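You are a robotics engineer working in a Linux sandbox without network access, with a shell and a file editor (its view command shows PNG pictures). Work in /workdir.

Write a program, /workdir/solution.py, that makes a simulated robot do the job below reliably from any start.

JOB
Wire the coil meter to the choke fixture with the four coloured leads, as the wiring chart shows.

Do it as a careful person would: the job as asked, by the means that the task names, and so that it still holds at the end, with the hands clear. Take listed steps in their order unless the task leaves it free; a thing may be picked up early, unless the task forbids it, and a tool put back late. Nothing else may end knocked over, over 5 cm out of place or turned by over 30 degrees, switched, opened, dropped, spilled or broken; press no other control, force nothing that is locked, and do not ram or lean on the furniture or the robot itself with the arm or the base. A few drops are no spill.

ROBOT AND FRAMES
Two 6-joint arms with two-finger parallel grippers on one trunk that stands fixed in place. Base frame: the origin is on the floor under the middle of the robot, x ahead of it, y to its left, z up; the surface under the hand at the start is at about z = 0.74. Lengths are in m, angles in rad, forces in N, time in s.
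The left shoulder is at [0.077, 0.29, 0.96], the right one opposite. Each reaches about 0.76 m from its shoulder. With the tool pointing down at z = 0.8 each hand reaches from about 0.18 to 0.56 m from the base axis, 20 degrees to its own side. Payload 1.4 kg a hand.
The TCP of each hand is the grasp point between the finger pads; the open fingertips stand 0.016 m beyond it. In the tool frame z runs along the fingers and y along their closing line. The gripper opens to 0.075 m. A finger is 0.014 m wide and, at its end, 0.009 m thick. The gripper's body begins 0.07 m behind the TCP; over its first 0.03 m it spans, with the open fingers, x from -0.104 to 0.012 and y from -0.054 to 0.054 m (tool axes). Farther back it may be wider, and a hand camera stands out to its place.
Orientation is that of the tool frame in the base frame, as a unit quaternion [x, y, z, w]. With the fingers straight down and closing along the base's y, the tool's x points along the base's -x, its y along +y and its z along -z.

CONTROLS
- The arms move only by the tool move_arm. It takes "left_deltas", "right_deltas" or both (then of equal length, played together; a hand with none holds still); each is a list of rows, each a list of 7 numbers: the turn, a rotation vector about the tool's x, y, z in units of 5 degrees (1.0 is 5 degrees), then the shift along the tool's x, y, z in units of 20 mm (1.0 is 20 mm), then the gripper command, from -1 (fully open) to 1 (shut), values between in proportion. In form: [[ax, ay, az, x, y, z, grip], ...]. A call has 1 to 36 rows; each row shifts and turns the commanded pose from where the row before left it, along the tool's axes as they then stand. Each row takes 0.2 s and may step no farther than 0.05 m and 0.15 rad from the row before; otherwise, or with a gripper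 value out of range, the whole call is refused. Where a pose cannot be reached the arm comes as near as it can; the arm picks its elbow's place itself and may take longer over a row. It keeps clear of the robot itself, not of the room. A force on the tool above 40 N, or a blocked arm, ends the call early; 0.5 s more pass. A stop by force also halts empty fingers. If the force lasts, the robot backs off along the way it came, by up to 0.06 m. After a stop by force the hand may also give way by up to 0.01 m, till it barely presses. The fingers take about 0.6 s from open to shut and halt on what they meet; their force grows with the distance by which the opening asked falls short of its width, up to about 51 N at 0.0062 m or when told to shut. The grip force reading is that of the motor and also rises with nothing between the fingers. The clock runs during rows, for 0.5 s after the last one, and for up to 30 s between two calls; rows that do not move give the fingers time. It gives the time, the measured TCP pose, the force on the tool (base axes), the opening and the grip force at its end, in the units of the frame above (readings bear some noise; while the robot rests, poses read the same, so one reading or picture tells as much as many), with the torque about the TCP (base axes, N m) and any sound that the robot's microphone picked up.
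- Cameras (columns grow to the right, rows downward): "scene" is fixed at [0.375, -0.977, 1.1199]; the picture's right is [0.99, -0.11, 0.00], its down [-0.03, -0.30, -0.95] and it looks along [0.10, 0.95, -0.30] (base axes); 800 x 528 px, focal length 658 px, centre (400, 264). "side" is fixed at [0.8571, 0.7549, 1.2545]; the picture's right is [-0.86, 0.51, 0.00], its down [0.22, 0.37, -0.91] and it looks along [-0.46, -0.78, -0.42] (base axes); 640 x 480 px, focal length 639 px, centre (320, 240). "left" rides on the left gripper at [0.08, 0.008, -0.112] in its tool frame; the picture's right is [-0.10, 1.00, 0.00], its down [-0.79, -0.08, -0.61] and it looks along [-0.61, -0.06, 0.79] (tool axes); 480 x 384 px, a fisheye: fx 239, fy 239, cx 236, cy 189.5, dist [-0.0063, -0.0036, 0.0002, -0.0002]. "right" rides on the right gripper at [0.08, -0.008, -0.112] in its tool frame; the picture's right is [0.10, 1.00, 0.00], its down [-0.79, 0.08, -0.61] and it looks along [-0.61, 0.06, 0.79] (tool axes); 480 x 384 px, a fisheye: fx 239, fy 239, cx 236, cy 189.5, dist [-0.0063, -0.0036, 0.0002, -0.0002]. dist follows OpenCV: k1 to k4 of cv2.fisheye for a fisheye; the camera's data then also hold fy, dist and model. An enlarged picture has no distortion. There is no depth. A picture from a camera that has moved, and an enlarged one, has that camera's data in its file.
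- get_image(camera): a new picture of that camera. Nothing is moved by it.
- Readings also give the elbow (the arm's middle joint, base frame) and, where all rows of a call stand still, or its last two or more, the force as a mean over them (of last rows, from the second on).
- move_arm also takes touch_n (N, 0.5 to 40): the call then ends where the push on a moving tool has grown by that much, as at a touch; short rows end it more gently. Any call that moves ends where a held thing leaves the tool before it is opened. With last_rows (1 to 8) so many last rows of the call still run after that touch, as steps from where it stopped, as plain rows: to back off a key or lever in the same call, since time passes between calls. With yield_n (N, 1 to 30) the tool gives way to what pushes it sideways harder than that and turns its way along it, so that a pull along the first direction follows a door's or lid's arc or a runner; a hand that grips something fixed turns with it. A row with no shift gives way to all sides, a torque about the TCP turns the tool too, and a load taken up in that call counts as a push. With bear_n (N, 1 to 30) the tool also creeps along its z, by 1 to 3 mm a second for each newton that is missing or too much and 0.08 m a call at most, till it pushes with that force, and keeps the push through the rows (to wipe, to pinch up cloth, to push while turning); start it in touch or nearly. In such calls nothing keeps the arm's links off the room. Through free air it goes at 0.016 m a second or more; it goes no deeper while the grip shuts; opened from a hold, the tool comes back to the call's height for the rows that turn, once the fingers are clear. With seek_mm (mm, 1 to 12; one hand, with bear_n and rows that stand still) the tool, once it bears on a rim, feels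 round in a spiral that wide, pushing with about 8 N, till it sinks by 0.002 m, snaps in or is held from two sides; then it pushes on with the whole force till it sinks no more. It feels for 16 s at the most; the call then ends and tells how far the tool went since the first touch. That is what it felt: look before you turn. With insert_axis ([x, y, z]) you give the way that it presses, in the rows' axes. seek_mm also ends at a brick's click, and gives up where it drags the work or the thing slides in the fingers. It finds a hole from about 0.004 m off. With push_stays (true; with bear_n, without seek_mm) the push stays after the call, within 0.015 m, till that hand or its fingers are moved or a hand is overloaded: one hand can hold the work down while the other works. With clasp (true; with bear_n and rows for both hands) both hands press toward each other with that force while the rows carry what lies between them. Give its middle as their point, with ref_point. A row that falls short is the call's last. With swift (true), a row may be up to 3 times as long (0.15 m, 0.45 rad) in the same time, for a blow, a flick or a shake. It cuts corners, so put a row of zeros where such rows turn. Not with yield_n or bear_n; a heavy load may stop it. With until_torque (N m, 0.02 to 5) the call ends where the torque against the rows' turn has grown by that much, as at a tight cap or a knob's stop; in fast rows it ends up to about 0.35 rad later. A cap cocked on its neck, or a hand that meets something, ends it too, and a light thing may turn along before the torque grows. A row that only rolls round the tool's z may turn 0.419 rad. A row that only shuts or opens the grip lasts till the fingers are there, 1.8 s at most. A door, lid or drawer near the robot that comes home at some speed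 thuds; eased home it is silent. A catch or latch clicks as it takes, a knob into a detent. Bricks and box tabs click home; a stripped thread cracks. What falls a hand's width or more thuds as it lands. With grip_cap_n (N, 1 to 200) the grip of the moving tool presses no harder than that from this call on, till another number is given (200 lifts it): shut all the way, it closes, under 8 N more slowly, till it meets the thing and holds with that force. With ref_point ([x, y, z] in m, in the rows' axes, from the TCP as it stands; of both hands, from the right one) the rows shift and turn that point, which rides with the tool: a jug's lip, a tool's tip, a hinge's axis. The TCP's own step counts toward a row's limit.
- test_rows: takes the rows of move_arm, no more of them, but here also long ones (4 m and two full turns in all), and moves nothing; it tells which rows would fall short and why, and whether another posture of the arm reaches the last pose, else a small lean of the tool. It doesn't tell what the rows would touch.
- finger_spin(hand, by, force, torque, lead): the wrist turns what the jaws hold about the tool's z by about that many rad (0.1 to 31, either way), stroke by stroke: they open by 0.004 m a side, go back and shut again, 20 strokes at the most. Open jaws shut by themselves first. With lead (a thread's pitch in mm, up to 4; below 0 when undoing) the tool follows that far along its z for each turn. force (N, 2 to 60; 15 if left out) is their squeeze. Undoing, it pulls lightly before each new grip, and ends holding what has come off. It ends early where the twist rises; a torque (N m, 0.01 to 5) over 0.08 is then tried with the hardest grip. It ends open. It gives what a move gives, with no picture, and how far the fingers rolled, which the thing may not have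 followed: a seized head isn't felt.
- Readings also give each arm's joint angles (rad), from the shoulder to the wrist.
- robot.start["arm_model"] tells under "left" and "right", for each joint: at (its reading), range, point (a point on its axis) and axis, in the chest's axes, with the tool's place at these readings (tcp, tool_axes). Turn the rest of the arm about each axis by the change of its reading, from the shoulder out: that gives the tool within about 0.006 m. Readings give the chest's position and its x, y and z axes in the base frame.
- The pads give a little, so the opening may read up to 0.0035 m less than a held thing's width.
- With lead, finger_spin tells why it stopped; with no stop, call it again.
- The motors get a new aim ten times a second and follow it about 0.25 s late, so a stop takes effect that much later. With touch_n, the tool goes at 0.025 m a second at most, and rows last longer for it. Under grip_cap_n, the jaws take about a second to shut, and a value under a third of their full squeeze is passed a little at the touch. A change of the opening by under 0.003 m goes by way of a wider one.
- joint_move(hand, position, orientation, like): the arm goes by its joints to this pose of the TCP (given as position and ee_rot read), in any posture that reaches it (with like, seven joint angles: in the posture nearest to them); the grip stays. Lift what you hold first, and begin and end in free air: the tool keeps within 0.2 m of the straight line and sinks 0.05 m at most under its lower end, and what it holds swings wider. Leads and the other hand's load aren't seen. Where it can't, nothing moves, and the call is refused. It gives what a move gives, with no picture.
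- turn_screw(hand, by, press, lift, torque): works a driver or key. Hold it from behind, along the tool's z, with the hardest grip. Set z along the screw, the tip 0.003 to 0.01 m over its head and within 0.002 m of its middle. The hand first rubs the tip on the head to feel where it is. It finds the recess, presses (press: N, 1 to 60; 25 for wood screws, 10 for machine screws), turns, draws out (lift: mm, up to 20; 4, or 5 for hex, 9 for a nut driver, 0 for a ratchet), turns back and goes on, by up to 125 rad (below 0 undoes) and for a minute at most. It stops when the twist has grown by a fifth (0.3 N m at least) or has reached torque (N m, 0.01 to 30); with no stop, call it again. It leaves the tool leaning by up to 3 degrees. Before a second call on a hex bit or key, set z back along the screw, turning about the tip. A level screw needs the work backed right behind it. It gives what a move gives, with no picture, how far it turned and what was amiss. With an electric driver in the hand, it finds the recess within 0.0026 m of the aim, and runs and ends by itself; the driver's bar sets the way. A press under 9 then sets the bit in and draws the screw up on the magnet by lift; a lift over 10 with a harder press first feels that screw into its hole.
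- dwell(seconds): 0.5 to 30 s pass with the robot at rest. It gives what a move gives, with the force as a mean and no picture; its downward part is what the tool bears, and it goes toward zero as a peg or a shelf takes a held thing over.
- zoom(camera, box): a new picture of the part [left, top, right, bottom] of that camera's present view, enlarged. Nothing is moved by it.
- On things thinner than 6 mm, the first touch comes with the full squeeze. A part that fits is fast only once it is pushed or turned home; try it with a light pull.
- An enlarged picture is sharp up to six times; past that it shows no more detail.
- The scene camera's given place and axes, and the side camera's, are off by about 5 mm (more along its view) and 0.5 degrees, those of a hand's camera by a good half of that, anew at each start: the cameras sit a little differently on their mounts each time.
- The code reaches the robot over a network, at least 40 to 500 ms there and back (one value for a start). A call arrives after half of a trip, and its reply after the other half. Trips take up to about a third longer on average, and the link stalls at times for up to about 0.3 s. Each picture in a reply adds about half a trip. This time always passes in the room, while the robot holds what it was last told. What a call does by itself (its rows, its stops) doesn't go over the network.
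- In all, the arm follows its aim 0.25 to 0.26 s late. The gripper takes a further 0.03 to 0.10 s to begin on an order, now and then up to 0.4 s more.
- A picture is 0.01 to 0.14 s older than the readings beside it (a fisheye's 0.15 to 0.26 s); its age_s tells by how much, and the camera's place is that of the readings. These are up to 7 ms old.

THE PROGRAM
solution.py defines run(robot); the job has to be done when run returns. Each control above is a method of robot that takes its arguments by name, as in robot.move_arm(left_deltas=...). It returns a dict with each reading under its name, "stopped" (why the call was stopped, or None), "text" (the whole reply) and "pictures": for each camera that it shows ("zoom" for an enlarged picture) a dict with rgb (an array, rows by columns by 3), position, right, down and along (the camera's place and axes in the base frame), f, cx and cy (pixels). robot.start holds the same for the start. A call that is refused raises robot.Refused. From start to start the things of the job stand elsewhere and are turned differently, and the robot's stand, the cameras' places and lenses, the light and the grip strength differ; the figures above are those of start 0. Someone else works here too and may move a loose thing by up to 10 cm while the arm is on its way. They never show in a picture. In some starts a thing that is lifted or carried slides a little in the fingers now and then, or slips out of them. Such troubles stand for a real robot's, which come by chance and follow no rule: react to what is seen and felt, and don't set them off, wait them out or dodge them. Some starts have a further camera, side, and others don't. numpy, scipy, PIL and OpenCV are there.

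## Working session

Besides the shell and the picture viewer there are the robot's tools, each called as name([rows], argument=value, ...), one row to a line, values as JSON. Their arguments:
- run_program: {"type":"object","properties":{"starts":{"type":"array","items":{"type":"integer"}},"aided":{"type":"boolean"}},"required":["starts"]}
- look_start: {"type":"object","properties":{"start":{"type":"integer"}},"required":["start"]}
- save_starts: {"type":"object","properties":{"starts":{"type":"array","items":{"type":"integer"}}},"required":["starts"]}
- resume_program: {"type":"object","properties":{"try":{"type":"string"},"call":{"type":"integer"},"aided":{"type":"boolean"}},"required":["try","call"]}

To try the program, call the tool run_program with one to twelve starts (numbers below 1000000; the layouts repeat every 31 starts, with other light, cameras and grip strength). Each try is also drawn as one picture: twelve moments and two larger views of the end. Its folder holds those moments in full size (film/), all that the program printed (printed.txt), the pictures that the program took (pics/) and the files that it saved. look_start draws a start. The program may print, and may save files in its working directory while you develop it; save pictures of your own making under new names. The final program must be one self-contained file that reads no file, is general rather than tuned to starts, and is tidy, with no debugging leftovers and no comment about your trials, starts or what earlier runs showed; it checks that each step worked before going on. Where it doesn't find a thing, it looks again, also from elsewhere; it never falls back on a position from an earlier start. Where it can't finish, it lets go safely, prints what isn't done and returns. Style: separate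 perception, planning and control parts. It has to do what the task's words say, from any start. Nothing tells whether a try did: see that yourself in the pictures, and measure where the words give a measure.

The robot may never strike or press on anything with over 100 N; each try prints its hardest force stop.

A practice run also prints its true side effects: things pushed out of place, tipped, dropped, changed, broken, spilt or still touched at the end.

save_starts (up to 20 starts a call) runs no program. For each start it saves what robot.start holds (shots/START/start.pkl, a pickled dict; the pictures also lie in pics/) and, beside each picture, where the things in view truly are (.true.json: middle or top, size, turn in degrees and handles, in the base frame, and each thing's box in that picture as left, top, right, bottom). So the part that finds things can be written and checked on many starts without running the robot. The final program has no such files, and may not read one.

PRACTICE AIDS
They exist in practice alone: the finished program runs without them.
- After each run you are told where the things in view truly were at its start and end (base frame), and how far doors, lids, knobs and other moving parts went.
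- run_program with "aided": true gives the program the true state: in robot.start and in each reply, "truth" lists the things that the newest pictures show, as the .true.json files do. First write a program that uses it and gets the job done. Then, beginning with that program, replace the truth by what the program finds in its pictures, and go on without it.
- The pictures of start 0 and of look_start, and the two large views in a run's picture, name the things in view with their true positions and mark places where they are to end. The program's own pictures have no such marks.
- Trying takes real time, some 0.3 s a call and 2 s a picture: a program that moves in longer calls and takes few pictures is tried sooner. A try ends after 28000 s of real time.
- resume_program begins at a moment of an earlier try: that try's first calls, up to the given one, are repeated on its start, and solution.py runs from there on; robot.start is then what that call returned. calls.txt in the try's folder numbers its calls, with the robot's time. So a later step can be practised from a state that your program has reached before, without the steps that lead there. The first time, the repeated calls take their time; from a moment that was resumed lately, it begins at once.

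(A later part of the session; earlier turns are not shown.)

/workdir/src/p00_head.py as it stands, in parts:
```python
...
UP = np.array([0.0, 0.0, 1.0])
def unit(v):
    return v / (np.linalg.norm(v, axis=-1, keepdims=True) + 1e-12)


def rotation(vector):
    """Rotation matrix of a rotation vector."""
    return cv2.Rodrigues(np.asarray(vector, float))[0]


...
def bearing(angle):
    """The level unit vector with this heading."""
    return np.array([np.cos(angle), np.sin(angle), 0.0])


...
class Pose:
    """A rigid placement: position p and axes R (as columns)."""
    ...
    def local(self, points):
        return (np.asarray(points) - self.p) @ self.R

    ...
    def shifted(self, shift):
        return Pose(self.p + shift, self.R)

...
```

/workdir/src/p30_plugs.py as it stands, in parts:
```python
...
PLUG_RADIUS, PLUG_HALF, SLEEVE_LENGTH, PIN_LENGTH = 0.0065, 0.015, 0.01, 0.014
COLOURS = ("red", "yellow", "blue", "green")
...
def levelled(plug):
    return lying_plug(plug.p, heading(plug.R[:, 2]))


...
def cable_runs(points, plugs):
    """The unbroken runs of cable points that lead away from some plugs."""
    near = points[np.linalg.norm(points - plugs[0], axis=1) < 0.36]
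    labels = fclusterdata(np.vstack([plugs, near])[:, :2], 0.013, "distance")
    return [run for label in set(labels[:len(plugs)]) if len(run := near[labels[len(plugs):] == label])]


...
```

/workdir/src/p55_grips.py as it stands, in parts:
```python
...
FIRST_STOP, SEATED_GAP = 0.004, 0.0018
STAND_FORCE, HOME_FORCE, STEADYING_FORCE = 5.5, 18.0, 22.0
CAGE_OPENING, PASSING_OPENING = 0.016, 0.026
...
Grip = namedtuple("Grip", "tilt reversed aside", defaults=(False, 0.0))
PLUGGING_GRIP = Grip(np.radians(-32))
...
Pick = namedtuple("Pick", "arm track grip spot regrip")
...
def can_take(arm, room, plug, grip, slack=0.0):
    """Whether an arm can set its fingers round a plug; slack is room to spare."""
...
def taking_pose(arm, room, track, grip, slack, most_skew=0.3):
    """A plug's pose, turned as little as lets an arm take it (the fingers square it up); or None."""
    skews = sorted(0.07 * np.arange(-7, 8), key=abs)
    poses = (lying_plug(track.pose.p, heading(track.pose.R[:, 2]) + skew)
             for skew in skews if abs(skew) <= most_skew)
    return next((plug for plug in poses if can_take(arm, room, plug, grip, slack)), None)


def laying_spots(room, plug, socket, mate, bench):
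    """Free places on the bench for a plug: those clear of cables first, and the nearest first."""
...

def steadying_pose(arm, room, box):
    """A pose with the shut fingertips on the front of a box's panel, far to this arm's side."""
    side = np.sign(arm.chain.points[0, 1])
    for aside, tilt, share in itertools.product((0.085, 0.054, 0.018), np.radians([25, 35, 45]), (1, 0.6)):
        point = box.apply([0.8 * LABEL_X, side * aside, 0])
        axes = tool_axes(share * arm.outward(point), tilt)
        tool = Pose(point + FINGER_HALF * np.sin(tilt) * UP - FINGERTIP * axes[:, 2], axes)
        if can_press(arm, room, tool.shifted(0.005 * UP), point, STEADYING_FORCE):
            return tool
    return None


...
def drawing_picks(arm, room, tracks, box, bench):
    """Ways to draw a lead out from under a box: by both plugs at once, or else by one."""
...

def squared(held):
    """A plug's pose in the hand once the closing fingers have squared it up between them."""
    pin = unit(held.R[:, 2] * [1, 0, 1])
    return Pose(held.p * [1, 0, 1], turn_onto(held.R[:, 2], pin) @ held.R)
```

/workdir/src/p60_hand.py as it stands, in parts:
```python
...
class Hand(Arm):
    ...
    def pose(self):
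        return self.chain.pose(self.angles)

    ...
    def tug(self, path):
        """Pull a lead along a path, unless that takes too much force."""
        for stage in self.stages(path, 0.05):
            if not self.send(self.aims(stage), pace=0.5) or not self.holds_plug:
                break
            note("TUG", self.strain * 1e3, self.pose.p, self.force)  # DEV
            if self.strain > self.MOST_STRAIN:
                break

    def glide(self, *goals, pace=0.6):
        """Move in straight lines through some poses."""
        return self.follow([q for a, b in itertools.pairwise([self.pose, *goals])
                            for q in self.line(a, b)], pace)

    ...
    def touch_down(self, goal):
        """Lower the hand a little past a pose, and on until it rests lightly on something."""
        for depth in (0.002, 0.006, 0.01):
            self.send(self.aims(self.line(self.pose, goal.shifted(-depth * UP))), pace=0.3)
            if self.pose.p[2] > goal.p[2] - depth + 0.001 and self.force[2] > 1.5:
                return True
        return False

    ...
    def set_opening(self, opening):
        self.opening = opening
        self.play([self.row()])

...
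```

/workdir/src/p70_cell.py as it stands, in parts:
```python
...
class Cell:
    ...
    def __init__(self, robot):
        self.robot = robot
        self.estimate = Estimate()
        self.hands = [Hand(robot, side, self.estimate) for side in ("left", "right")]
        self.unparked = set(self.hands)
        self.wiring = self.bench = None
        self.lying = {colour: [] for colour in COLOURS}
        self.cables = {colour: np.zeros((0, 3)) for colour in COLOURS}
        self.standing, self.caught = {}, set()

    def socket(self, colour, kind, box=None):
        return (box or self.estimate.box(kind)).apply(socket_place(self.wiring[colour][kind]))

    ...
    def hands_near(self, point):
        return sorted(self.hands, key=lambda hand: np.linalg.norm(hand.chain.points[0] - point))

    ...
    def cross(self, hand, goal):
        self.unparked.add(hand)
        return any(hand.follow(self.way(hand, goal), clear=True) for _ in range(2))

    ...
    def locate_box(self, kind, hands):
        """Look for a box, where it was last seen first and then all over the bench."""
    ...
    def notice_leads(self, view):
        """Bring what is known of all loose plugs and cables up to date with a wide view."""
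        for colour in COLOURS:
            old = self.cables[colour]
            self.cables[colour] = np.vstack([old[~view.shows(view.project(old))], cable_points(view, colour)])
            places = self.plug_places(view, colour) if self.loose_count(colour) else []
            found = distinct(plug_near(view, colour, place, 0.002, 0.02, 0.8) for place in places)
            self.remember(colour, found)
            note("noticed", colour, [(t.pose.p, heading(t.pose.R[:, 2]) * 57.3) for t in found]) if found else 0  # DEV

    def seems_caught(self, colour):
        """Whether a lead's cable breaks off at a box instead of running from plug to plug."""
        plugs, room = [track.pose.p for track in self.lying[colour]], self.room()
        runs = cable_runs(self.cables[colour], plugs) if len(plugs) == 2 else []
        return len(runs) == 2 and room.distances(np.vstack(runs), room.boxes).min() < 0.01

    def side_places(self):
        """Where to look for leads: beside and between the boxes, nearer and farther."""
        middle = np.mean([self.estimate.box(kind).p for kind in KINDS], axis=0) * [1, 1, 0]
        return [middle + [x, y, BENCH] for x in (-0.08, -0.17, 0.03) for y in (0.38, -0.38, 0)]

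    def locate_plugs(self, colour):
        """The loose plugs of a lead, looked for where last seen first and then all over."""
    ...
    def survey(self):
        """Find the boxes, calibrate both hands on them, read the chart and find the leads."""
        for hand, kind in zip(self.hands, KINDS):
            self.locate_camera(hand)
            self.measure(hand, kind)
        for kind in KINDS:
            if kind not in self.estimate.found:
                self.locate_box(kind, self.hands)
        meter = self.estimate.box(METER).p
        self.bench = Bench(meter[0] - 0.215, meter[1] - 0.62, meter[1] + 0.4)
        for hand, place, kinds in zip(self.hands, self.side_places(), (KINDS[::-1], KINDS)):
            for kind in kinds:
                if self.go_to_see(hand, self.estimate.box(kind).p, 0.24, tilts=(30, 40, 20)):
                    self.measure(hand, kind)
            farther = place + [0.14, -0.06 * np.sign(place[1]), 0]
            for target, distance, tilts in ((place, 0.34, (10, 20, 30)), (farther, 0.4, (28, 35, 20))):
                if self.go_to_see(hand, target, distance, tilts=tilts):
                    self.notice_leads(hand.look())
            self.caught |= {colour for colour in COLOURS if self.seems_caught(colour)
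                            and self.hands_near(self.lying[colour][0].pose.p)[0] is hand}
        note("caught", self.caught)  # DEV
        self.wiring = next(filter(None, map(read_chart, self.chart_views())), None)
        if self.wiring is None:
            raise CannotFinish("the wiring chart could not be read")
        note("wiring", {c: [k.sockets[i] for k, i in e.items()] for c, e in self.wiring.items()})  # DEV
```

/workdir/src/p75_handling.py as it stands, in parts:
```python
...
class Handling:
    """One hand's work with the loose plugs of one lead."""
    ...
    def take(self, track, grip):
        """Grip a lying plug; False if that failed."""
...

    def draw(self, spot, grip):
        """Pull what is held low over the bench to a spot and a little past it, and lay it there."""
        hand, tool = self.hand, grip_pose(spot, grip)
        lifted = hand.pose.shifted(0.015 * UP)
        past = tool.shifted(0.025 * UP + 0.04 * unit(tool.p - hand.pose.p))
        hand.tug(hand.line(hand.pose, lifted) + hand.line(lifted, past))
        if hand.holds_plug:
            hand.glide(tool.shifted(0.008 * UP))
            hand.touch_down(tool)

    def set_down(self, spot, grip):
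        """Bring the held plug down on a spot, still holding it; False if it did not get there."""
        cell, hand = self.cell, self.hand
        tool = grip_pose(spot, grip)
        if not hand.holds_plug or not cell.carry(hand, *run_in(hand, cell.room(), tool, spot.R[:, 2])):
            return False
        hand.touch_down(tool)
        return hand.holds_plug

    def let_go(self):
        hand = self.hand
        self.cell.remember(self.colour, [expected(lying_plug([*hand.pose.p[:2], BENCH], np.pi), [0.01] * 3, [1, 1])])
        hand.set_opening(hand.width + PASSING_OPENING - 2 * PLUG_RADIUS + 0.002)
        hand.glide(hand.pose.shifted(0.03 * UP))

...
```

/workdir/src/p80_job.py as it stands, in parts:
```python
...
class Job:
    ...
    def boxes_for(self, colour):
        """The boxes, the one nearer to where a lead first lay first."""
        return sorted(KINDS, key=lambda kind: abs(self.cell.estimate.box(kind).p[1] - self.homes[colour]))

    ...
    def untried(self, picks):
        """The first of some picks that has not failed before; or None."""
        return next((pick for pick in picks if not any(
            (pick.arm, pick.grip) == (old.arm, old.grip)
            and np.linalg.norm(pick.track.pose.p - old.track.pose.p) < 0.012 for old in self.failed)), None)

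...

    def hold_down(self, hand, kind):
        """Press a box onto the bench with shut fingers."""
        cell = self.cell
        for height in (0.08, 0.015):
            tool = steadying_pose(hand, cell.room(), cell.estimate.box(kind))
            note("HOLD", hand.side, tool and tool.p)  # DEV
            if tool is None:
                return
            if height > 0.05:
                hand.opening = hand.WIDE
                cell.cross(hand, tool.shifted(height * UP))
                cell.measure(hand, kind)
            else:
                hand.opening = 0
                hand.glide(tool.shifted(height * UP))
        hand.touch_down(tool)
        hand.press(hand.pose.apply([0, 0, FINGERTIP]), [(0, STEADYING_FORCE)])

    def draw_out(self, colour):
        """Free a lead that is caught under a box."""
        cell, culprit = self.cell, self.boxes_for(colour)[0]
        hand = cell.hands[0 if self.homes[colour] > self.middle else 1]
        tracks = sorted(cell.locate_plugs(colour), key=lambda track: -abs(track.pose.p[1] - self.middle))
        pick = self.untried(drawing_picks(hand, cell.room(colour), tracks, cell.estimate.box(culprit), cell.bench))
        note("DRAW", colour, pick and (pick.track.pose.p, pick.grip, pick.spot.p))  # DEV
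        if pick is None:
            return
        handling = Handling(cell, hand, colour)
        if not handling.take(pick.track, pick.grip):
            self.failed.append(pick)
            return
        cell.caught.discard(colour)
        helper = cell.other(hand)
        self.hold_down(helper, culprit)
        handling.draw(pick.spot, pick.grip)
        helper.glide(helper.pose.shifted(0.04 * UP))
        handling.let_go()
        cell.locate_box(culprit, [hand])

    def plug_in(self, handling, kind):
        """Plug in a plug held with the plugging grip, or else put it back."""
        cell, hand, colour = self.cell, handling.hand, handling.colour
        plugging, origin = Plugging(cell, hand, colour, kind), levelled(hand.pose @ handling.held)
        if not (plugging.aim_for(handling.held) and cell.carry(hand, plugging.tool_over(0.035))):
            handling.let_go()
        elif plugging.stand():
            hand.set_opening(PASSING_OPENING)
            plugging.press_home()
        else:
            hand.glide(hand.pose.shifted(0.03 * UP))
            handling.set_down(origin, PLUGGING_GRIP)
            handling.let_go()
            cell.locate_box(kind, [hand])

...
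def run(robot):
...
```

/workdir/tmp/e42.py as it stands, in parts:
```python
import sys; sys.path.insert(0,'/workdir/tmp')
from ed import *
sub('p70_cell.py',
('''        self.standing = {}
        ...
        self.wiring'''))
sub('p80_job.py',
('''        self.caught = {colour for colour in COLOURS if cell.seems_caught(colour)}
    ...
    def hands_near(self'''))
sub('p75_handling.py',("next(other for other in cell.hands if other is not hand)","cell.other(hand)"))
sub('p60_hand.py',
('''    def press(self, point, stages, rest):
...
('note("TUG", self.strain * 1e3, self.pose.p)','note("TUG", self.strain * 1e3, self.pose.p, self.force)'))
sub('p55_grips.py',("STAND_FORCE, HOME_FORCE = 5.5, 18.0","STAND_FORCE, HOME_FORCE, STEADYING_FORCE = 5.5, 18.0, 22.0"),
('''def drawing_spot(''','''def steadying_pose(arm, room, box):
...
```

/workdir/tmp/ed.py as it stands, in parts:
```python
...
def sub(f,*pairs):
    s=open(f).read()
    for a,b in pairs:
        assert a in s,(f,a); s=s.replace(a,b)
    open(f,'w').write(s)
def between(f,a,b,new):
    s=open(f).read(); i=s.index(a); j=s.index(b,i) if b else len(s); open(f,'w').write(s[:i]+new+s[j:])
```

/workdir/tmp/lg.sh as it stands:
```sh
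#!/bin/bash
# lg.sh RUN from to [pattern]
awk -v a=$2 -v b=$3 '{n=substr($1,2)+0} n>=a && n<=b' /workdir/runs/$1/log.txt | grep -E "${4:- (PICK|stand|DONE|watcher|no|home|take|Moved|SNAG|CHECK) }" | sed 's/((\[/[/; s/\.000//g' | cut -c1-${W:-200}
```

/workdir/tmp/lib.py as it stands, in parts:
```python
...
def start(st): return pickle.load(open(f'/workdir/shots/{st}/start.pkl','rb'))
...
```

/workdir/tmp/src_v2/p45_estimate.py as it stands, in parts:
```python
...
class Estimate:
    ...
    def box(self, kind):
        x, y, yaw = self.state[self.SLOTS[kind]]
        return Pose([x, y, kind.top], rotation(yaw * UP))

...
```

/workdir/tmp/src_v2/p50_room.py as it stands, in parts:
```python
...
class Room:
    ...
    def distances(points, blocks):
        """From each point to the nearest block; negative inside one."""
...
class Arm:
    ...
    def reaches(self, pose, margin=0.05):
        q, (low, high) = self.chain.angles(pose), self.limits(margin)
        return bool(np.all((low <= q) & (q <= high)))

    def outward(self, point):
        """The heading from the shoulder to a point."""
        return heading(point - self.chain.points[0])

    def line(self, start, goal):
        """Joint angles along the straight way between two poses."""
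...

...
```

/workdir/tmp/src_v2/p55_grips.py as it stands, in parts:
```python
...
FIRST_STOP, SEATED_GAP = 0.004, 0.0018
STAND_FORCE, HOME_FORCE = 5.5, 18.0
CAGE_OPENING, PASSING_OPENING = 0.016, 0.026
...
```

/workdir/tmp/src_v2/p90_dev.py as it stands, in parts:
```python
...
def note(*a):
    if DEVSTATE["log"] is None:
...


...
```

```bash
cd /workdir; rm -rf tmp/src_v3; cp -r src tmp/src_v3; cd src; cat > ../tmp/e43.py <<'E'
import sys; sys.path.insert(0,'/workdir/tmp')
from ed import *
sub('p70_cell.py',("self.standing, self.caught = {}, set()","self.standing, self.caught = {}, {}"),
('''            self.caught |= {colour for colour in COLOURS if self.seems_caught(colour)
                            and self.hands_near(self.lying[colour][0].pose.p)[0] is hand}
''','''            for colour in COLOURS:
                point = self.caught_at(colour)
                if point is not None and self.hands_near(self.lying[colour][0].pose.p)[0] is hand:
                    self.caught[colour] = point
'''))
between('p70_cell.py','    def seems_caught(','    def side_places(','''    def caught_at(self, colour):
        """Where a lead's cable breaks off at a box instead of running from plug to plug; or None."""
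        plugs, room = [track.pose.p for track in self.lying[colour]], self.room()
        runs = cable_runs(self.cables[colour], plugs) if len(plugs) == 2 else []
        ends = np.array([run[room.distances(run, room.boxes).argmin()] for run in runs])
        return ends.mean(axis=0) if len(runs) == 2 and room.distances(ends, room.boxes).min() < 0.01 else None

''')
between('p80_job.py','    def hold_down(','    def plug_in(','''    def draw_out(self, colour):
        """Free a lead that is caught under a box."""
        cell, culprit = self.cell, self.boxes_for(colour)[0]
        hand = cell.hands[0 if self.homes[colour] > self.middle else 1]
        tracks = sorted(cell.locate_plugs(colour), key=lambda track: -abs(track.pose.p[1] - self.middle))
        pick = self.untried(drawing_picks(hand, cell.room(colour), tracks, cell.socket(colour, culprit), cell.bench))
        note("DRAW", colour, pick and (pick.track.pose.p, pick.grip, pick.spot.p), cell.caught[colour])  # DEV
        if pick is None:
            return
        handling = Handling(cell, hand, colour)
        if not handling.take(pick.track, pick.grip):
            self.failed.append(pick)
            return
        hand.tug(hoisting_path(hand, cell.room(), hand.pose, cell.caught.pop(colour), 0.33))
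        if handling.set_down(pick.spot, pick.grip) and hand.width > 3 * PLUG_RADIUS:
            handling.spread()
        handling.let_go()
        cell.locate_box(culprit, [hand])

''')
between('p75_handling.py','    def draw(','    def set_down(','''    def spread(self):
        """Push apart two plugs that are held side by side on the bench."""
        hand, down = self.hand, self.hand.pose
        hand.set_opening(hand.width + 0.007)
        hand.glide(down.shifted(0.02 * UP), pace=0.3)
        hand.set_opening(0)
        hand.touch_down(down.shifted(0.004 * UP))
        hand.set_opening(0.03)

''')
between('p55_grips.py','def steadying_pose(','def squared(','''def drawing_picks(arm, room, tracks, socket, bench):
    """Ways to take a lead that is caught under a box: by both plugs at once, or else by one."""
    holds = [(track, 0.0) for track in tracks]
    for track, other in itertools.combinations(tracks, 2):
        _, aside, along = levelled(track.pose).local(other.pose.p)
        if abs(aside) < 0.054 and abs(along) < 0.02:
            holds.insert(0, (track, aside / 2))
    for (track, aside), tilt in itertools.product(holds, np.radians([24, 12, 0, -12, 34])):
        grip = Grip(tilt, False, aside)
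        if taking_pose(arm, room, track, grip, 0.001):
            spots = (spot for spot in laying_spots(room, levelled(track.pose), socket, None, bench)
                     if room.distances(spot.p[None], room.boxes)[0] > 0.11
                     and all(can_take(arm, room, spot, each, 0.01) for each in (grip, PLUGGING_GRIP)))
            yield from (Pick(arm, track, grip, spot, False) for spot in itertools.islice(spots, 1))


def hoisting_path(arm, room, start, anchor, height):
    """Joint angles that raise a held lead right over the point where it comes out from under a box.

    Pulled upwards, the lead takes the box's weight off itself and does not drag it along.
    """
    offset = (anchor - start.p) * [1, 1, 0]
    poses = [start, start.shifted(0.3 * offset + 0.07 * UP)]
    for rise in np.linspace(0.14, height, 4):
        place = anchor + rise * UP - 0.025 * unit(offset)
        leans = (Pose(place, rotation(lean * np.cross(bearing(arm.outward(place)), UP)) @ start.R)
                 for lean in np.arange(0, 1.2, 0.1))
        poses += itertools.islice((pose for pose in leans if arm.reaches(pose)), 1)
    return [q for a, b in itertools.pairwise(poses) for q in arm.line(a, b)]


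''')
sub('p55_grips.py',("STAND_FORCE, HOME_FORCE, STEADYING_FORCE = 5.5, 18.0, 22.0","STAND_FORCE, HOME_FORCE = 5.5, 18.0"))
sub('p60_hand.py',('self.pose.p, self.force)','self.pose.p, self.force, self.width * 1e3)'))
E
python ../tmp/e43.py; python ../tmp/build.py
```

```text
2216 lines
```

run_program(starts=[1,3,14,15,20,9,29], aided=true)

```text
start 1: the program ran to its end; ended at 105 s after 63 calls; force stops 0; side effects: none; picture: runs/021_start1/film.png
truly, at the start (base frame, m): red lead middle [0.541, -0.327, 0.743]; red plug middle [0.385, -0.308, 0.746], turned -77.0 degrees; red plug middle [0.396, -0.351, 0.746], turned -77.0 degrees; yellow lead middle [0.566, 0.347, 0.743]; yellow plug middle [0.425, 0.413, 0.746], turned -101.0 degrees; yellow plug middle [0.417, 0.37, 0.746], turned -101.0 degrees; blue lead middle [0.551, 0.16, 0.743]; blue plug middle [0.429, 0.255, 0.746], turned -120.0 degrees; blue plug middle [0.408, 0.216, 0.746], turned -120.0 degrees; green lead middle [0.456, -0.467, 0.743]; green plug middle [0.305, -0.439, 0.746], turned -92.0 degrees; green plug middle [0.303, -0.483, 0.746], turned -92.0 degrees; coil meter middle [0.487, 0.065, 0.794], turned -90.0 degrees; choke fixture middle [0.429, -0.162, 0.771], turned -96.0 degrees
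truly, at the end (base frame, m): red lead middle [0.541, -0.327, 0.743]; red plug middle [0.385, -0.308, 0.746], turned -77.0 degrees; red plug middle [0.396, -0.351, 0.746], turned -77.0 degrees; yellow lead middle [0.566, 0.347, 0.743]; yellow plug middle [0.425, 0.413, 0.746], turned -101.0 degrees; yellow plug middle [0.417, 0.37, 0.746], turned -101.0 degrees; blue lead middle [0.495, 0.217, 0.745]; blue plug middle [0.398, 0.304, 0.748], turned -101.0 degrees; blue plug middle [0.379, 0.281, 0.746], turned -102.0 degrees; green lead middle [0.456, -0.467, 0.743]; green plug middle [0.305, -0.439, 0.746], turned -92.0 degrees; green plug middle [0.303, -0.483, 0.746], turned -92.0 degrees; choke fixture middle [0.429, -0.162, 0.771], turned -96.0 degrees
Stopped early: test
Not done: the yellow lead is not home in socket B of the meter.
Not done: the yellow lead is not home in socket 1 of the fixture.
Not done: the green lead is not home in socket 5 of the fixture.
Not done: the green lead is not home in socket E of the meter.
Not done: the blue lead is not home in socket D of the meter.
Not done: the blue lead is not home in socket 4 of the fixture.
Not done: the red lead is not home in socket 2 of the fixture.
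Not done: the red lead is not home in socket A of the meter.
cpu 18

start 3: the program ran to its end; ended at 97 s after 51 calls; force stops 0; side effects: none; picture: runs/021_start3/film.png
truly, at the start (base frame, m): red lead middle [0.498, -0.34, 0.743]; red plug middle [0.361, -0.268, 0.746], turned -108.0 degrees; red plug middle [0.347, -0.31, 0.746], turned -107.0 degrees; yellow lead middle [0.518, 0.479, 0.743]; yellow plug middle [0.363, 0.473, 0.746], turned -79.0 degrees; yellow plug middle [0.371, 0.43, 0.746], turned -79.0 degrees; blue lead middle [0.544, 0.192, 0.743]; blue plug middle [0.435, 0.301, 0.746], turned -127.0 degrees; blue plug middle [0.408, 0.266, 0.746], turned -127.0 degrees; green lead middle [0.487, -0.396, 0.743]; green plug middle [0.336, -0.393, 0.746], turned -88.0 degrees; green plug middle [0.335, -0.415, 0.746], turned -85.0 degrees; choke fixture middle [0.513, -0.108, 0.771], turned -85.0 degrees; coil meter middle [0.537, 0.115, 0.795], turned -90.0 degrees
truly, at the end (base frame, m): red lead middle [0.498, -0.34, 0.743]; red plug middle [0.361, -0.268, 0.746], turned -108.0 degrees; red plug middle [0.347, -0.31, 0.746], turned -107.0 degrees; yellow lead middle [0.518, 0.479, 0.743]; yellow plug middle [0.363, 0.473, 0.746], turned -79.0 degrees; yellow plug middle [0.371, 0.43, 0.746], turned -79.0 degrees; blue lead middle [0.537, 0.193, 0.746]; blue plug middle [0.415, 0.215, 0.75], turned -83.0 degrees; blue plug middle [0.386, 0.23, 0.747], turned -94.0 degrees; green lead middle [0.487, -0.396, 0.743]; green plug middle [0.336, -0.393, 0.746], turned -88.0 degrees; green plug middle [0.335, -0.415, 0.746], turned -85.0 degrees
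Stopped early: test
Not done: the yellow lead is not home in socket B of the meter.
Not done: the yellow lead is not home in socket 1 of the fixture.
Not done: the green lead is not home in socket 5 of the fixture.
Not done: the green lead is not home in socket E of the meter.
Not done: the red lead is not home in socket 2 of the fixture.
Not done: the red lead is not home in socket A of the meter.
Not done: the blue lead is not home in socket D of the meter.
Not done: the blue lead is not home in socket 4 of the fixture.
cpu 18

start 14: the program ran to its end; ended at 145 s after 79 calls; force stops 0; side effects: none; picture: runs/021_start14/film.png
truly, at the start (base frame, m): red lead middle [0.434, -0.193, 0.743]; red plug middle [0.283, -0.219, 0.746], turned -72.0 degrees; red plug middle [0.296, -0.261, 0.746], turned -72.0 degrees; yellow lead middle [0.571, 0.536, 0.743]; yellow plug middle [0.419, 0.509, 0.746], turned -72.0 degrees; yellow plug middle [0.433, 0.467, 0.746], turned -72.0 degrees; blue lead middle [0.49, 0.163, 0.743]; blue plug middle [0.373, 0.265, 0.746], turned -123.0 degrees; blue plug middle [0.349, 0.227, 0.746], turned -123.0 degrees; green lead middle [0.458, -0.287, 0.743]; green plug middle [0.313, -0.338, 0.746], turned -62.0 degrees; green plug middle [0.333, -0.377, 0.746], turned -62.0 degrees; coil meter middle [0.488, 0.115, 0.795], turned -90.0 degrees; choke fixture middle [0.535, -0.106, 0.772], turned -91.0 degrees
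truly, at the end (base frame, m): red lead middle [0.434, -0.193, 0.743]; red plug middle [0.283, -0.219, 0.746], turned -72.0 degrees; red plug middle [0.296, -0.261, 0.746], turned -72.0 degrees; yellow lead middle [0.571, 0.536, 0.743]; yellow plug middle [0.419, 0.509, 0.746], turned -72.0 degrees; yellow plug middle [0.433, 0.467, 0.746], turned -72.0 degrees; blue lead middle [0.438, 0.203, 0.757]; blue plug middle [0.349, 0.307, 0.747], turned -121.0 degrees; blue plug middle [0.36, 0.245, 0.748], turned -134.0 degrees; green lead middle [0.458, -0.287, 0.743]; green plug middle [0.313, -0.338, 0.746], turned -62.0 degrees; green plug middle [0.333, -0.377, 0.746], turned -62.0 degrees
Stopped early: test
Not done: the yellow lead is not home in socket B of the meter.
Not done: the yellow lead is not home in socket 1 of the fixture.
Not done: the green lead is not home in socket 5 of the fixture.
Not done: the green lead is not home in socket E of the meter.
Not done: the red lead is not home in socket 2 of the fixture.
Not done: the red lead is not home in socket A of the meter.
Not done: the blue lead is not home in socket D of the meter.
Not done: the blue lead is not home in socket 4 of the fixture.
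cpu 19

start 15: the program ran to its end; ended at 99 s after 58 calls; force stops 0; side effects: none; picture: runs/021_start15/film.png
truly, at the start (base frame, m): red lead middle [0.45, -0.279, 0.744]; red plug middle [0.336, -0.179, 0.746], turned -120.0 degrees; red plug middle [0.306, -0.218, 0.746], turned -120.0 degrees; yellow lead middle [0.461, 0.39, 0.743]; yellow plug middle [0.323, 0.458, 0.746], turned -108.0 degrees; yellow plug middle [0.309, 0.416, 0.746], turned -108.0 degrees; blue lead middle [0.433, 0.138, 0.743]; blue plug middle [0.3, 0.216, 0.746], turned -112.0 degrees; blue plug middle [0.284, 0.175, 0.746], turned -112.0 degrees; green lead middle [0.445, -0.3, 0.744]; green plug middle [0.29, -0.302, 0.746], turned -87.0 degrees; green plug middle [0.298, -0.339, 0.746], turned -82.0 degrees; coil meter middle [0.487, 0.115, 0.795], turned -90.0 degrees; choke fixture middle [0.498, -0.127, 0.771], turned -100.0 degrees
truly, at the end (base frame, m): red lead middle [0.45, -0.279, 0.744]; red plug middle [0.336, -0.179, 0.746], turned -120.0 degrees; red plug middle [0.306, -0.218, 0.746], turned -120.0 degrees; yellow lead middle [0.461, 0.39, 0.743]; yellow plug middle [0.323, 0.458, 0.746], turned -108.0 degrees; yellow plug middle [0.309, 0.416, 0.746], turned -108.0 degrees; blue lead middle [0.429, 0.19, 0.75]; blue plug middle [0.322, 0.164, 0.747], turned -109.0 degrees; blue plug middle [0.387, 0.182, 0.747], turned 139.0 degrees; green lead middle [0.445, -0.3, 0.744]; green plug middle [0.29, -0.302, 0.746], turned -87.0 degrees; green plug middle [0.298, -0.339, 0.746], turned -82.0 degrees
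Stopped early: test
Not done: the yellow lead is not home in socket B of the meter.
Not done: the yellow lead is not home in socket 1 of the fixture.
Not done: the green lead is not home in socket 5 of the fixture.
Not done: the green lead is not home in socket E of the meter.
Not done: the blue lead is not home in socket D of the meter.
Not done: the blue lead is not home in socket 4 of the fixture.
Not done: the red lead is not home in socket 2 of the fixture.
Not done: the red lead is not home in socket A of the meter.
cpu 18

start 20: the program ran to its end; ended at 167 s after 89 calls; force stops 0; side effects: none; picture: runs/021_start20/film.png
truly, at the start (base frame, m): red lead middle [0.419, -0.263, 0.743]; red plug middle [0.285, -0.339, 0.746], turned -52.0 degrees; red plug middle [0.313, -0.374, 0.746], turned -52.0 degrees; yellow lead middle [0.543, 0.386, 0.743]; yellow plug middle [0.389, 0.393, 0.746], turned -84.0 degrees; yellow plug middle [0.393, 0.349, 0.746], turned -84.0 degrees; blue lead middle [0.47, 0.172, 0.743]; blue plug middle [0.326, 0.228, 0.746], turned -103.0 degrees; blue plug middle [0.316, 0.185, 0.746], turned -103.0 degrees; green lead middle [0.477, -0.453, 0.743]; green plug middle [0.324, -0.437, 0.746], turned -88.0 degrees; green plug middle [0.326, -0.481, 0.746], turned -88.0 degrees; choke fixture middle [0.415, -0.165, 0.772], turned -94.0 degrees; coil meter middle [0.488, 0.065, 0.794], turned -90.0 degrees
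truly, at the end (base frame, m): red lead middle [0.418, -0.246, 0.748]; red plug middle [0.283, -0.3, 0.75], turned -86.0 degrees; red plug middle [0.291, -0.274, 0.749], turned -91.0 degrees; yellow lead middle [0.543, 0.386, 0.743]; yellow plug middle [0.389, 0.393, 0.746], turned -84.0 degrees; yellow plug middle [0.393, 0.349, 0.746], turned -84.0 degrees; blue lead middle [0.453, 0.205, 0.744]; blue plug middle [0.335, 0.262, 0.747], turned -93.0 degrees; blue plug middle [0.321, 0.239, 0.747], turned -75.0 degrees; green lead middle [0.477, -0.453, 0.743]; green plug middle [0.324, -0.437, 0.746], turned -88.0 degrees; green plug middle [0.326, -0.481, 0.746], turned -88.0 degrees; choke fixture middle [0.415, -0.165, 0.772], turned -94.0 degrees
Stopped early: test
Not done: the yellow lead is not home in socket B of the meter.
Not done: the yellow lead is not home in socket 1 of the fixture.
Not done: the green lead is not home in socket 5 of the fixture.
Not done: the green lead is not home in socket E of the meter.
Not done: the red lead is not home in socket 2 of the fixture.
Not done: the red lead is not home in socket A of the meter.
Not done: the blue lead is not home in socket D of the meter.
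Not done: the blue lead is not home in socket 4 of the fixture.
cpu 23

start 9: the program ran to its end; ended at 101 s after 56 calls; force stops 0; side effects: none; picture: runs/021_start9/film.png
truly, at the start (base frame, m): red lead middle [0.441, -0.281, 0.743]; red plug middle [0.297, -0.335, 0.747], turned -62.0 degrees; red plug middle [0.318, -0.374, 0.746], turned -61.0 degrees; yellow lead middle [0.505, 0.227, 0.744]; yellow plug middle [0.383, 0.321, 0.746], turned -120.0 degrees; yellow plug middle [0.363, 0.285, 0.746], turned -123.0 degrees; blue lead middle [0.456, 0.202, 0.744]; blue plug middle [0.309, 0.224, 0.746], turned -90.0 degrees; blue plug middle [0.297, 0.184, 0.746], turned -91.0 degrees; green lead middle [0.521, -0.488, 0.743]; green plug middle [0.386, -0.456, 0.746], turned -95.0 degrees; green plug middle [0.383, -0.5, 0.746], turned -95.0 degrees; choke fixture middle [0.442, -0.217, 0.772], turned -107.0 degrees; coil meter middle [0.488, 0.015, 0.794], turned -90.0 degrees; wiring chart middle [0.73, -0.295, 0.873], turned -97.0 degrees
truly, at the end (base frame, m): red lead middle [0.444, -0.316, 0.772]; red plug middle [0.396, -0.376, 0.748], turned 151.0 degrees; red plug middle [0.371, -0.401, 0.747], turned -13.0 degrees; yellow lead middle [0.505, 0.227, 0.744]; yellow plug middle [0.383, 0.321, 0.746], turned -120.0 degrees; yellow plug middle [0.363, 0.285, 0.746], turned -123.0 degrees; blue lead middle [0.456, 0.202, 0.744]; blue plug middle [0.309, 0.224, 0.746], turned -90.0 degrees; blue plug middle [0.297, 0.184, 0.746], turned -91.0 degrees; green lead middle [0.521, -0.488, 0.743]; green plug middle [0.386, -0.456, 0.746], turned -95.0 degrees; green plug middle [0.383, -0.5, 0.746], turned -95.0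 degrees; choke fixture middle [0.442, -0.217, 0.771], turned -107.0 degrees
Stopped early: test
Not done: the yellow lead is not home in socket B of the meter.
Not done: the yellow lead is not home in socket 1 of the fixture.
Not done: the green lead is not home in socket 5 of the fixture.
Not done: the green lead is not home in socket E of the meter.
Not done: the blue lead is not home in socket D of the meter.
Not done: the blue lead is not home in socket 4 of the fixture.
Not done: the red lead is not home in socket 2 of the fixture.
Not done: the red lead is not home in socket A of the meter.
cpu 17

start 29: the program ran to its end; ended at 91 s after 51 calls; force stops 0; side effects: none; picture: runs/021_start29/film.png
truly, at the start (base frame, m): red lead middle [0.499, -0.155, 0.743]; red plug middle [0.346, -0.131, 0.746], turned -91.0 degrees; red plug middle [0.346, -0.175, 0.746], turned -91.0 degrees; yellow lead middle [0.548, 0.343, 0.743]; yellow plug middle [0.415, 0.394, 0.746], turned -122.0 degrees; yellow plug middle [0.392, 0.356, 0.746], turned -122.0 degrees; blue lead middle [0.64, 0.317, 0.743]; blue plug middle [0.483, 0.308, 0.746], turned -65.0 degrees; blue plug middle [0.502, 0.269, 0.746], turned -65.0 degrees; green lead middle [0.546, -0.488, 0.743]; green plug middle [0.414, -0.409, 0.746], turned -113.0 degrees; green plug middle [0.397, -0.449, 0.746], turned -113.0 degrees; coil meter middle [0.537, 0.115, 0.794], turned -90.0 degrees; choke fixture middle [0.532, -0.111, 0.772], turned -88.0 degrees
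truly, at the end (base frame, m): red lead middle [0.442, -0.126, 0.768]; red plug middle [0.358, 0.002, 0.747], turned 43.0 degrees; red plug middle [0.304, -0.159, 0.747], turned -79.0 degrees; yellow lead middle [0.548, 0.343, 0.743]; yellow plug middle [0.415, 0.394, 0.746], turned -122.0 degrees; yellow plug middle [0.392, 0.356, 0.746], turned -122.0 degrees; blue lead middle [0.64, 0.317, 0.743]; blue plug middle [0.483, 0.308, 0.746], turned -65.0 degrees; blue plug middle [0.502, 0.269, 0.746], turned -65.0 degrees; green lead middle [0.546, -0.488, 0.743]; green plug middle [0.414, -0.409, 0.746], turned -113.0 degrees; green plug middle [0.397, -0.449, 0.746], turned -113.0 degrees
Stopped early: test
Not done: the green lead is not home in socket 5 of the fixture.
Not done: the green lead is not home in socket E of the meter.
Not done: the yellow lead is not home in socket B of the meter.
Not done: the yellow lead is not home in socket 1 of the fixture.
Not done: the blue lead is not home in socket D of the meter.
Not done: the blue lead is not home in socket 4 of the fixture.
Not done: the red lead is not home in socket 2 of the fixture.
Not done: the red lead is not home in socket A of the meter.
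cpu 18
```

```bash
cd /workdir/tmp; cat > dr.sh <<'E'
for d in ../runs/$1_start*; do r=$(basename $d); echo == $r; W=130 ./lg.sh $r 20 900 " (TUG|DRAW|SNAG|HOLD) "; grep observe $d/log.txt | awk '{print $1,$5,$(NF-2),$(NF-1),$NF}' | tail -n +5; done
E
bash dr.sh 021
```

```text
== 021_start1
#28 47s DRAW blue ([0.433 0.249 0.744] (0.419 False -0.022) [0.397 0.313 0.746]) [0.538 0.166 0.740]
#36 62s TUG 8.6 [0.430 0.224 0.788] [0.100 0.200 0.800] 24.1
#37 64s TUG 12.1 [0.451 0.209 0.819] [-0.6 -0.1 -2.2] 24.1
#38 65s TUG 24.8 [0.474 0.196 0.836] [-1.2 0.1 -2.4] 22.6
#39 67s TUG 37.2 [0.492 0.183 0.851] [-0.7 0.3 -6.9] 23.8
#40 69s TUG 40.8 [0.502 0.183 0.891] [0.9 0.0 -7.2] 23.8
#41 71s TUG 37.1 [0.505 0.184 0.943] [-1.5 -0.2 -8.3] 23.9
#42 72s TUG 35.7 [0.506 0.182 0.983] [-1.1 0.4 -10.5] 23.8
#43 74s TUG 50.0 [0.507 0.182 1.020] [5.6 -1.1 -8.0] 23.8
#18 meter [0.451 0.057 -0.012]
#20 fixture [0.385 -0.167 -0.118]
#59 meter [0.450 0.057 -0.015]
== 021_start14
#28 57s DRAW blue ([0.384 0.262 0.746] (0.419 False -0.022) [0.368 0.326 0.746]) [0.444 0.194 0.740]
#36 75s TUG 7.8 [0.376 0.239 0.789] [1.9 -1.9 -5.5] 23.9
#37 77s TUG 6.6 [0.396 0.231 0.833] [0.6 1.4 -1.6] 11.4
#38 79s TUG 12.3 [0.416 0.219 0.866] [-1.2 1.9 -2.7] 11.4
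#39 82s TUG 21.0 [0.419 0.217 0.903] [2.4 2.1 -6.5] 11.4
#40 84s TUG 22.0 [0.420 0.216 0.951] [1.8 0.9 -7.2] 11.4
#41 86s TUG 22.0 [0.421 0.215 1] [1.7 -0.1 -7.8] 11.4
#42 88s TUG 22.8 [0.421 0.215 1.048] [-0.5 0.5 -9.0] 11.4
#59 118s DRAW red ([0.307 -0.264 0.746] (0.419 False 0.022) [0.338 -0.274 0.746]) [0.486 -0.184 0.740]
#18 meter [0.463 0.114 0.000]
#20 fixture [0.511 -0.107 -0.016]
#52 meter [0.462 0.113 -0.002]
== 021_start15
#28 48s DRAW blue ([0.302 0.216 0.746] (0.209 False -0.022) [0.307 0.246 0.746]) [0.414 0.152 0.740]
#36 63s TUG 10.8 [0.298 0.197 0.787] [-1.4 0.1 -0.4] 23.8
#37 64s TUG 4.6 [0.328 0.185 0.827] [-0.3 0.6 -1.3] 23.8
#38 66s TUG 13.8 [0.356 0.175 0.846] [-0.2 0.2 -4.9] 23.8
#39 68s TUG 14.9 [0.381 0.161 0.868] [-1.4 -1.2 -4.4] 11.1
#40 70s TUG 23.6 [0.382 0.163 0.907] [0.0 -0.8 -10.0] 11.1
#41 71s TUG 23.1 [0.385 0.163 0.956] [0.5 -0.6 -7.5] 11.1
#42 73s TUG 18.7 [0.386 0.162 0.999] [-0.3 0.0 -6.7] 11.1
#43 75s TUG 20.0 [0.386 0.163 1.050] [-0.1 -0.6 -5.5] 11.1
#18 meter [0.452 0.117 -0.007]
#20 fixture [0.462 -0.123 -0.173]
#54 meter [0.451 0.121 -0.025]
#54 meter [0.454 0.120 -0.076]
== 021_start20
#28 55s DRAW blue ([0.333 0.233 0.746] (0.419 False -0.022) [0.337 0.272 0.746]) [0.502 0.168 0.740]
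#36 72s TUG 10.3 [0.343 0.211 0.788] [-1.5 0.9 -1.2] 23.8
#37 74s TUG 14.8 [0.373 0.200 0.821] [-1.1 -0.4 -3.2] 23.8
#38 76s TUG 26.8 [0.407 0.194 0.838] [-1.4 -0.3 -4.7] 23.5
#39 78s TUG 37.1 [0.439 0.186 0.853] [-2.0 -0.7 -4.4] 23.5
#40 80s TUG 40.0 [0.451 0.184 0.882] [-1.4 1.8 -5.7] 23.6
#41 82s TUG 34.8 [0.461 0.181 0.934] [1.1 0.4 -7.1] 23.5
#42 84s TUG 28.8 [0.473 0.178 0.985] [0.1 1.4 -9.2] 23.5
#43 86s TUG 34.1 [0.473 0.178 1.036] [1.2 -0.1 -12.5] 23.2
#65 122s DRAW red ([0.326 -0.376 0.746] (0.419 False 0.022) [0.352 -0.388 0.746]) [0.432 -0.268 0.740]
#73 140s TUG 6.6 [0.323 -0.348 0.792] [-0.800 -0.700 0] 24.0
#74 141s TUG 7.6 [0.339 -0.334 0.822] [-0.200 -0.400 -1] 24.0
#75 143s TUG 12.6 [0.369 -0.308 0.846] [-1.8 -0.5 -2.6] 24.0
#76 145s TUG 31.3 [0.387 -0.287 0.861] [-2.5 -0.3 -6.2] 23.7
#18 meter [0.463 0.069 0.013]
#20 fixture [0.394 -0.159 -0.052]
#58 meter [0.460 0.069 0.040]
#58 meter [0.457 0.074 0.089]
#81 fixture [0.394 -0.159 -0.050]
== 021_start29
#27 48s DRAW red ([0.356 -0.174 0.745] (0.419 False 0.022) [0.360 -0.211 0.746]) [0.468 -0.158 0.740]
#35 64s TUG 8.9 [0.364 -0.154 0.788] [-0.500 0.800 -1.200] 23.9
#36 66s TUG 12.3 [0.394 -0.155 0.826] [-1.5 -1.1 -4.8] 23.9
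#37 68s TUG 24.4 [0.419 -0.157 0.851] [0.5 0.4 -7.2] 23.5
#38 70s TUG 31.7 [0.433 -0.157 0.882] [1.7 1.9 -11.6] 23.4
#39 71s TUG 34.6 [0.440 -0.157 0.930] [2.8 1.8 -12.9] 23.4
#40 73s TUG 25.1 [0.434 -0.159 0.990] [-0.2 -1.2 -7.9] 23.8
#41 75s TUG 2.6 [0.442 -0.156 1.068] [-0.900 -0.300 -0.700] 23.5
#18 meter [0.511 0.116 0.002]
#20 fixture [0.505 -0.112 0.049]
#46 fixture [0.506 -0.112 0.054]
== 021_start3
#31 57s DRAW blue ([0.444 0.301 0.745] (0.419 False -0.022) [0.440 0.379 0.746]) [0.522 0.212 0.740]
#39 75s TUG 6.4 [0.439 0.276 0.790] [0.0 -0.4 -2.3] 23.8
#40 76s TUG 11.0 [0.450 0.264 0.815] [0.5 -1.3 -3.7] 23.7
#41 78s TUG 20.0 [0.474 0.245 0.839] [0.0 -0.7 -4.8] 23.6
#42 80s TUG 28.7 [0.492 0.234 0.865] [5.5 -1.0 -8.3] 23.5
#18 meter [0.512 0.116 0.000]
#20 fixture [0.487 -0.111 0.092]
#47 meter [0.511 0.115 -0.001]
== 021_start9
#27 46s DRAW red ([0.312 -0.381 0.745] (0.419 False 0.022) [0.344 -0.424 0.746]) [0.392 -0.318 0.740]
#35 62s TUG 8.2 [0.308 -0.356 0.788] [1.4 1.1 -3.3] 23.6
#36 64s TUG 13.1 [0.329 -0.344 0.827] [1.1 1.2 -7.7] 23.6
#37 66s TUG 18.8 [0.354 -0.334 0.859] [0.3 0.4 -8.8] 23.5
#38 68s TUG 17.5 [0.362 -0.333 0.907] [1.7 -0.2 -7.3] 23.5
#39 70s TUG 19.9 [0.366 -0.334 0.952] [1.8 0.1 -8.1] 23.5
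#40 72s TUG 18.4 [0.368 -0.334 1.003] [0.8 0.2 -7.0] 23.5
#41 74s TUG 3.5 [0.370 -0.331 1.067] [0.300 -0.500 -0.700] 23.5
#47 84s SNAG 18.0 [0.354 -0.406 0.773]
#18 meter [0.462 0.011 -0.008]
#20 fixture [0.408 -0.216 -0.310]
#52 fixture [0.407 -0.216 -0.311]
```

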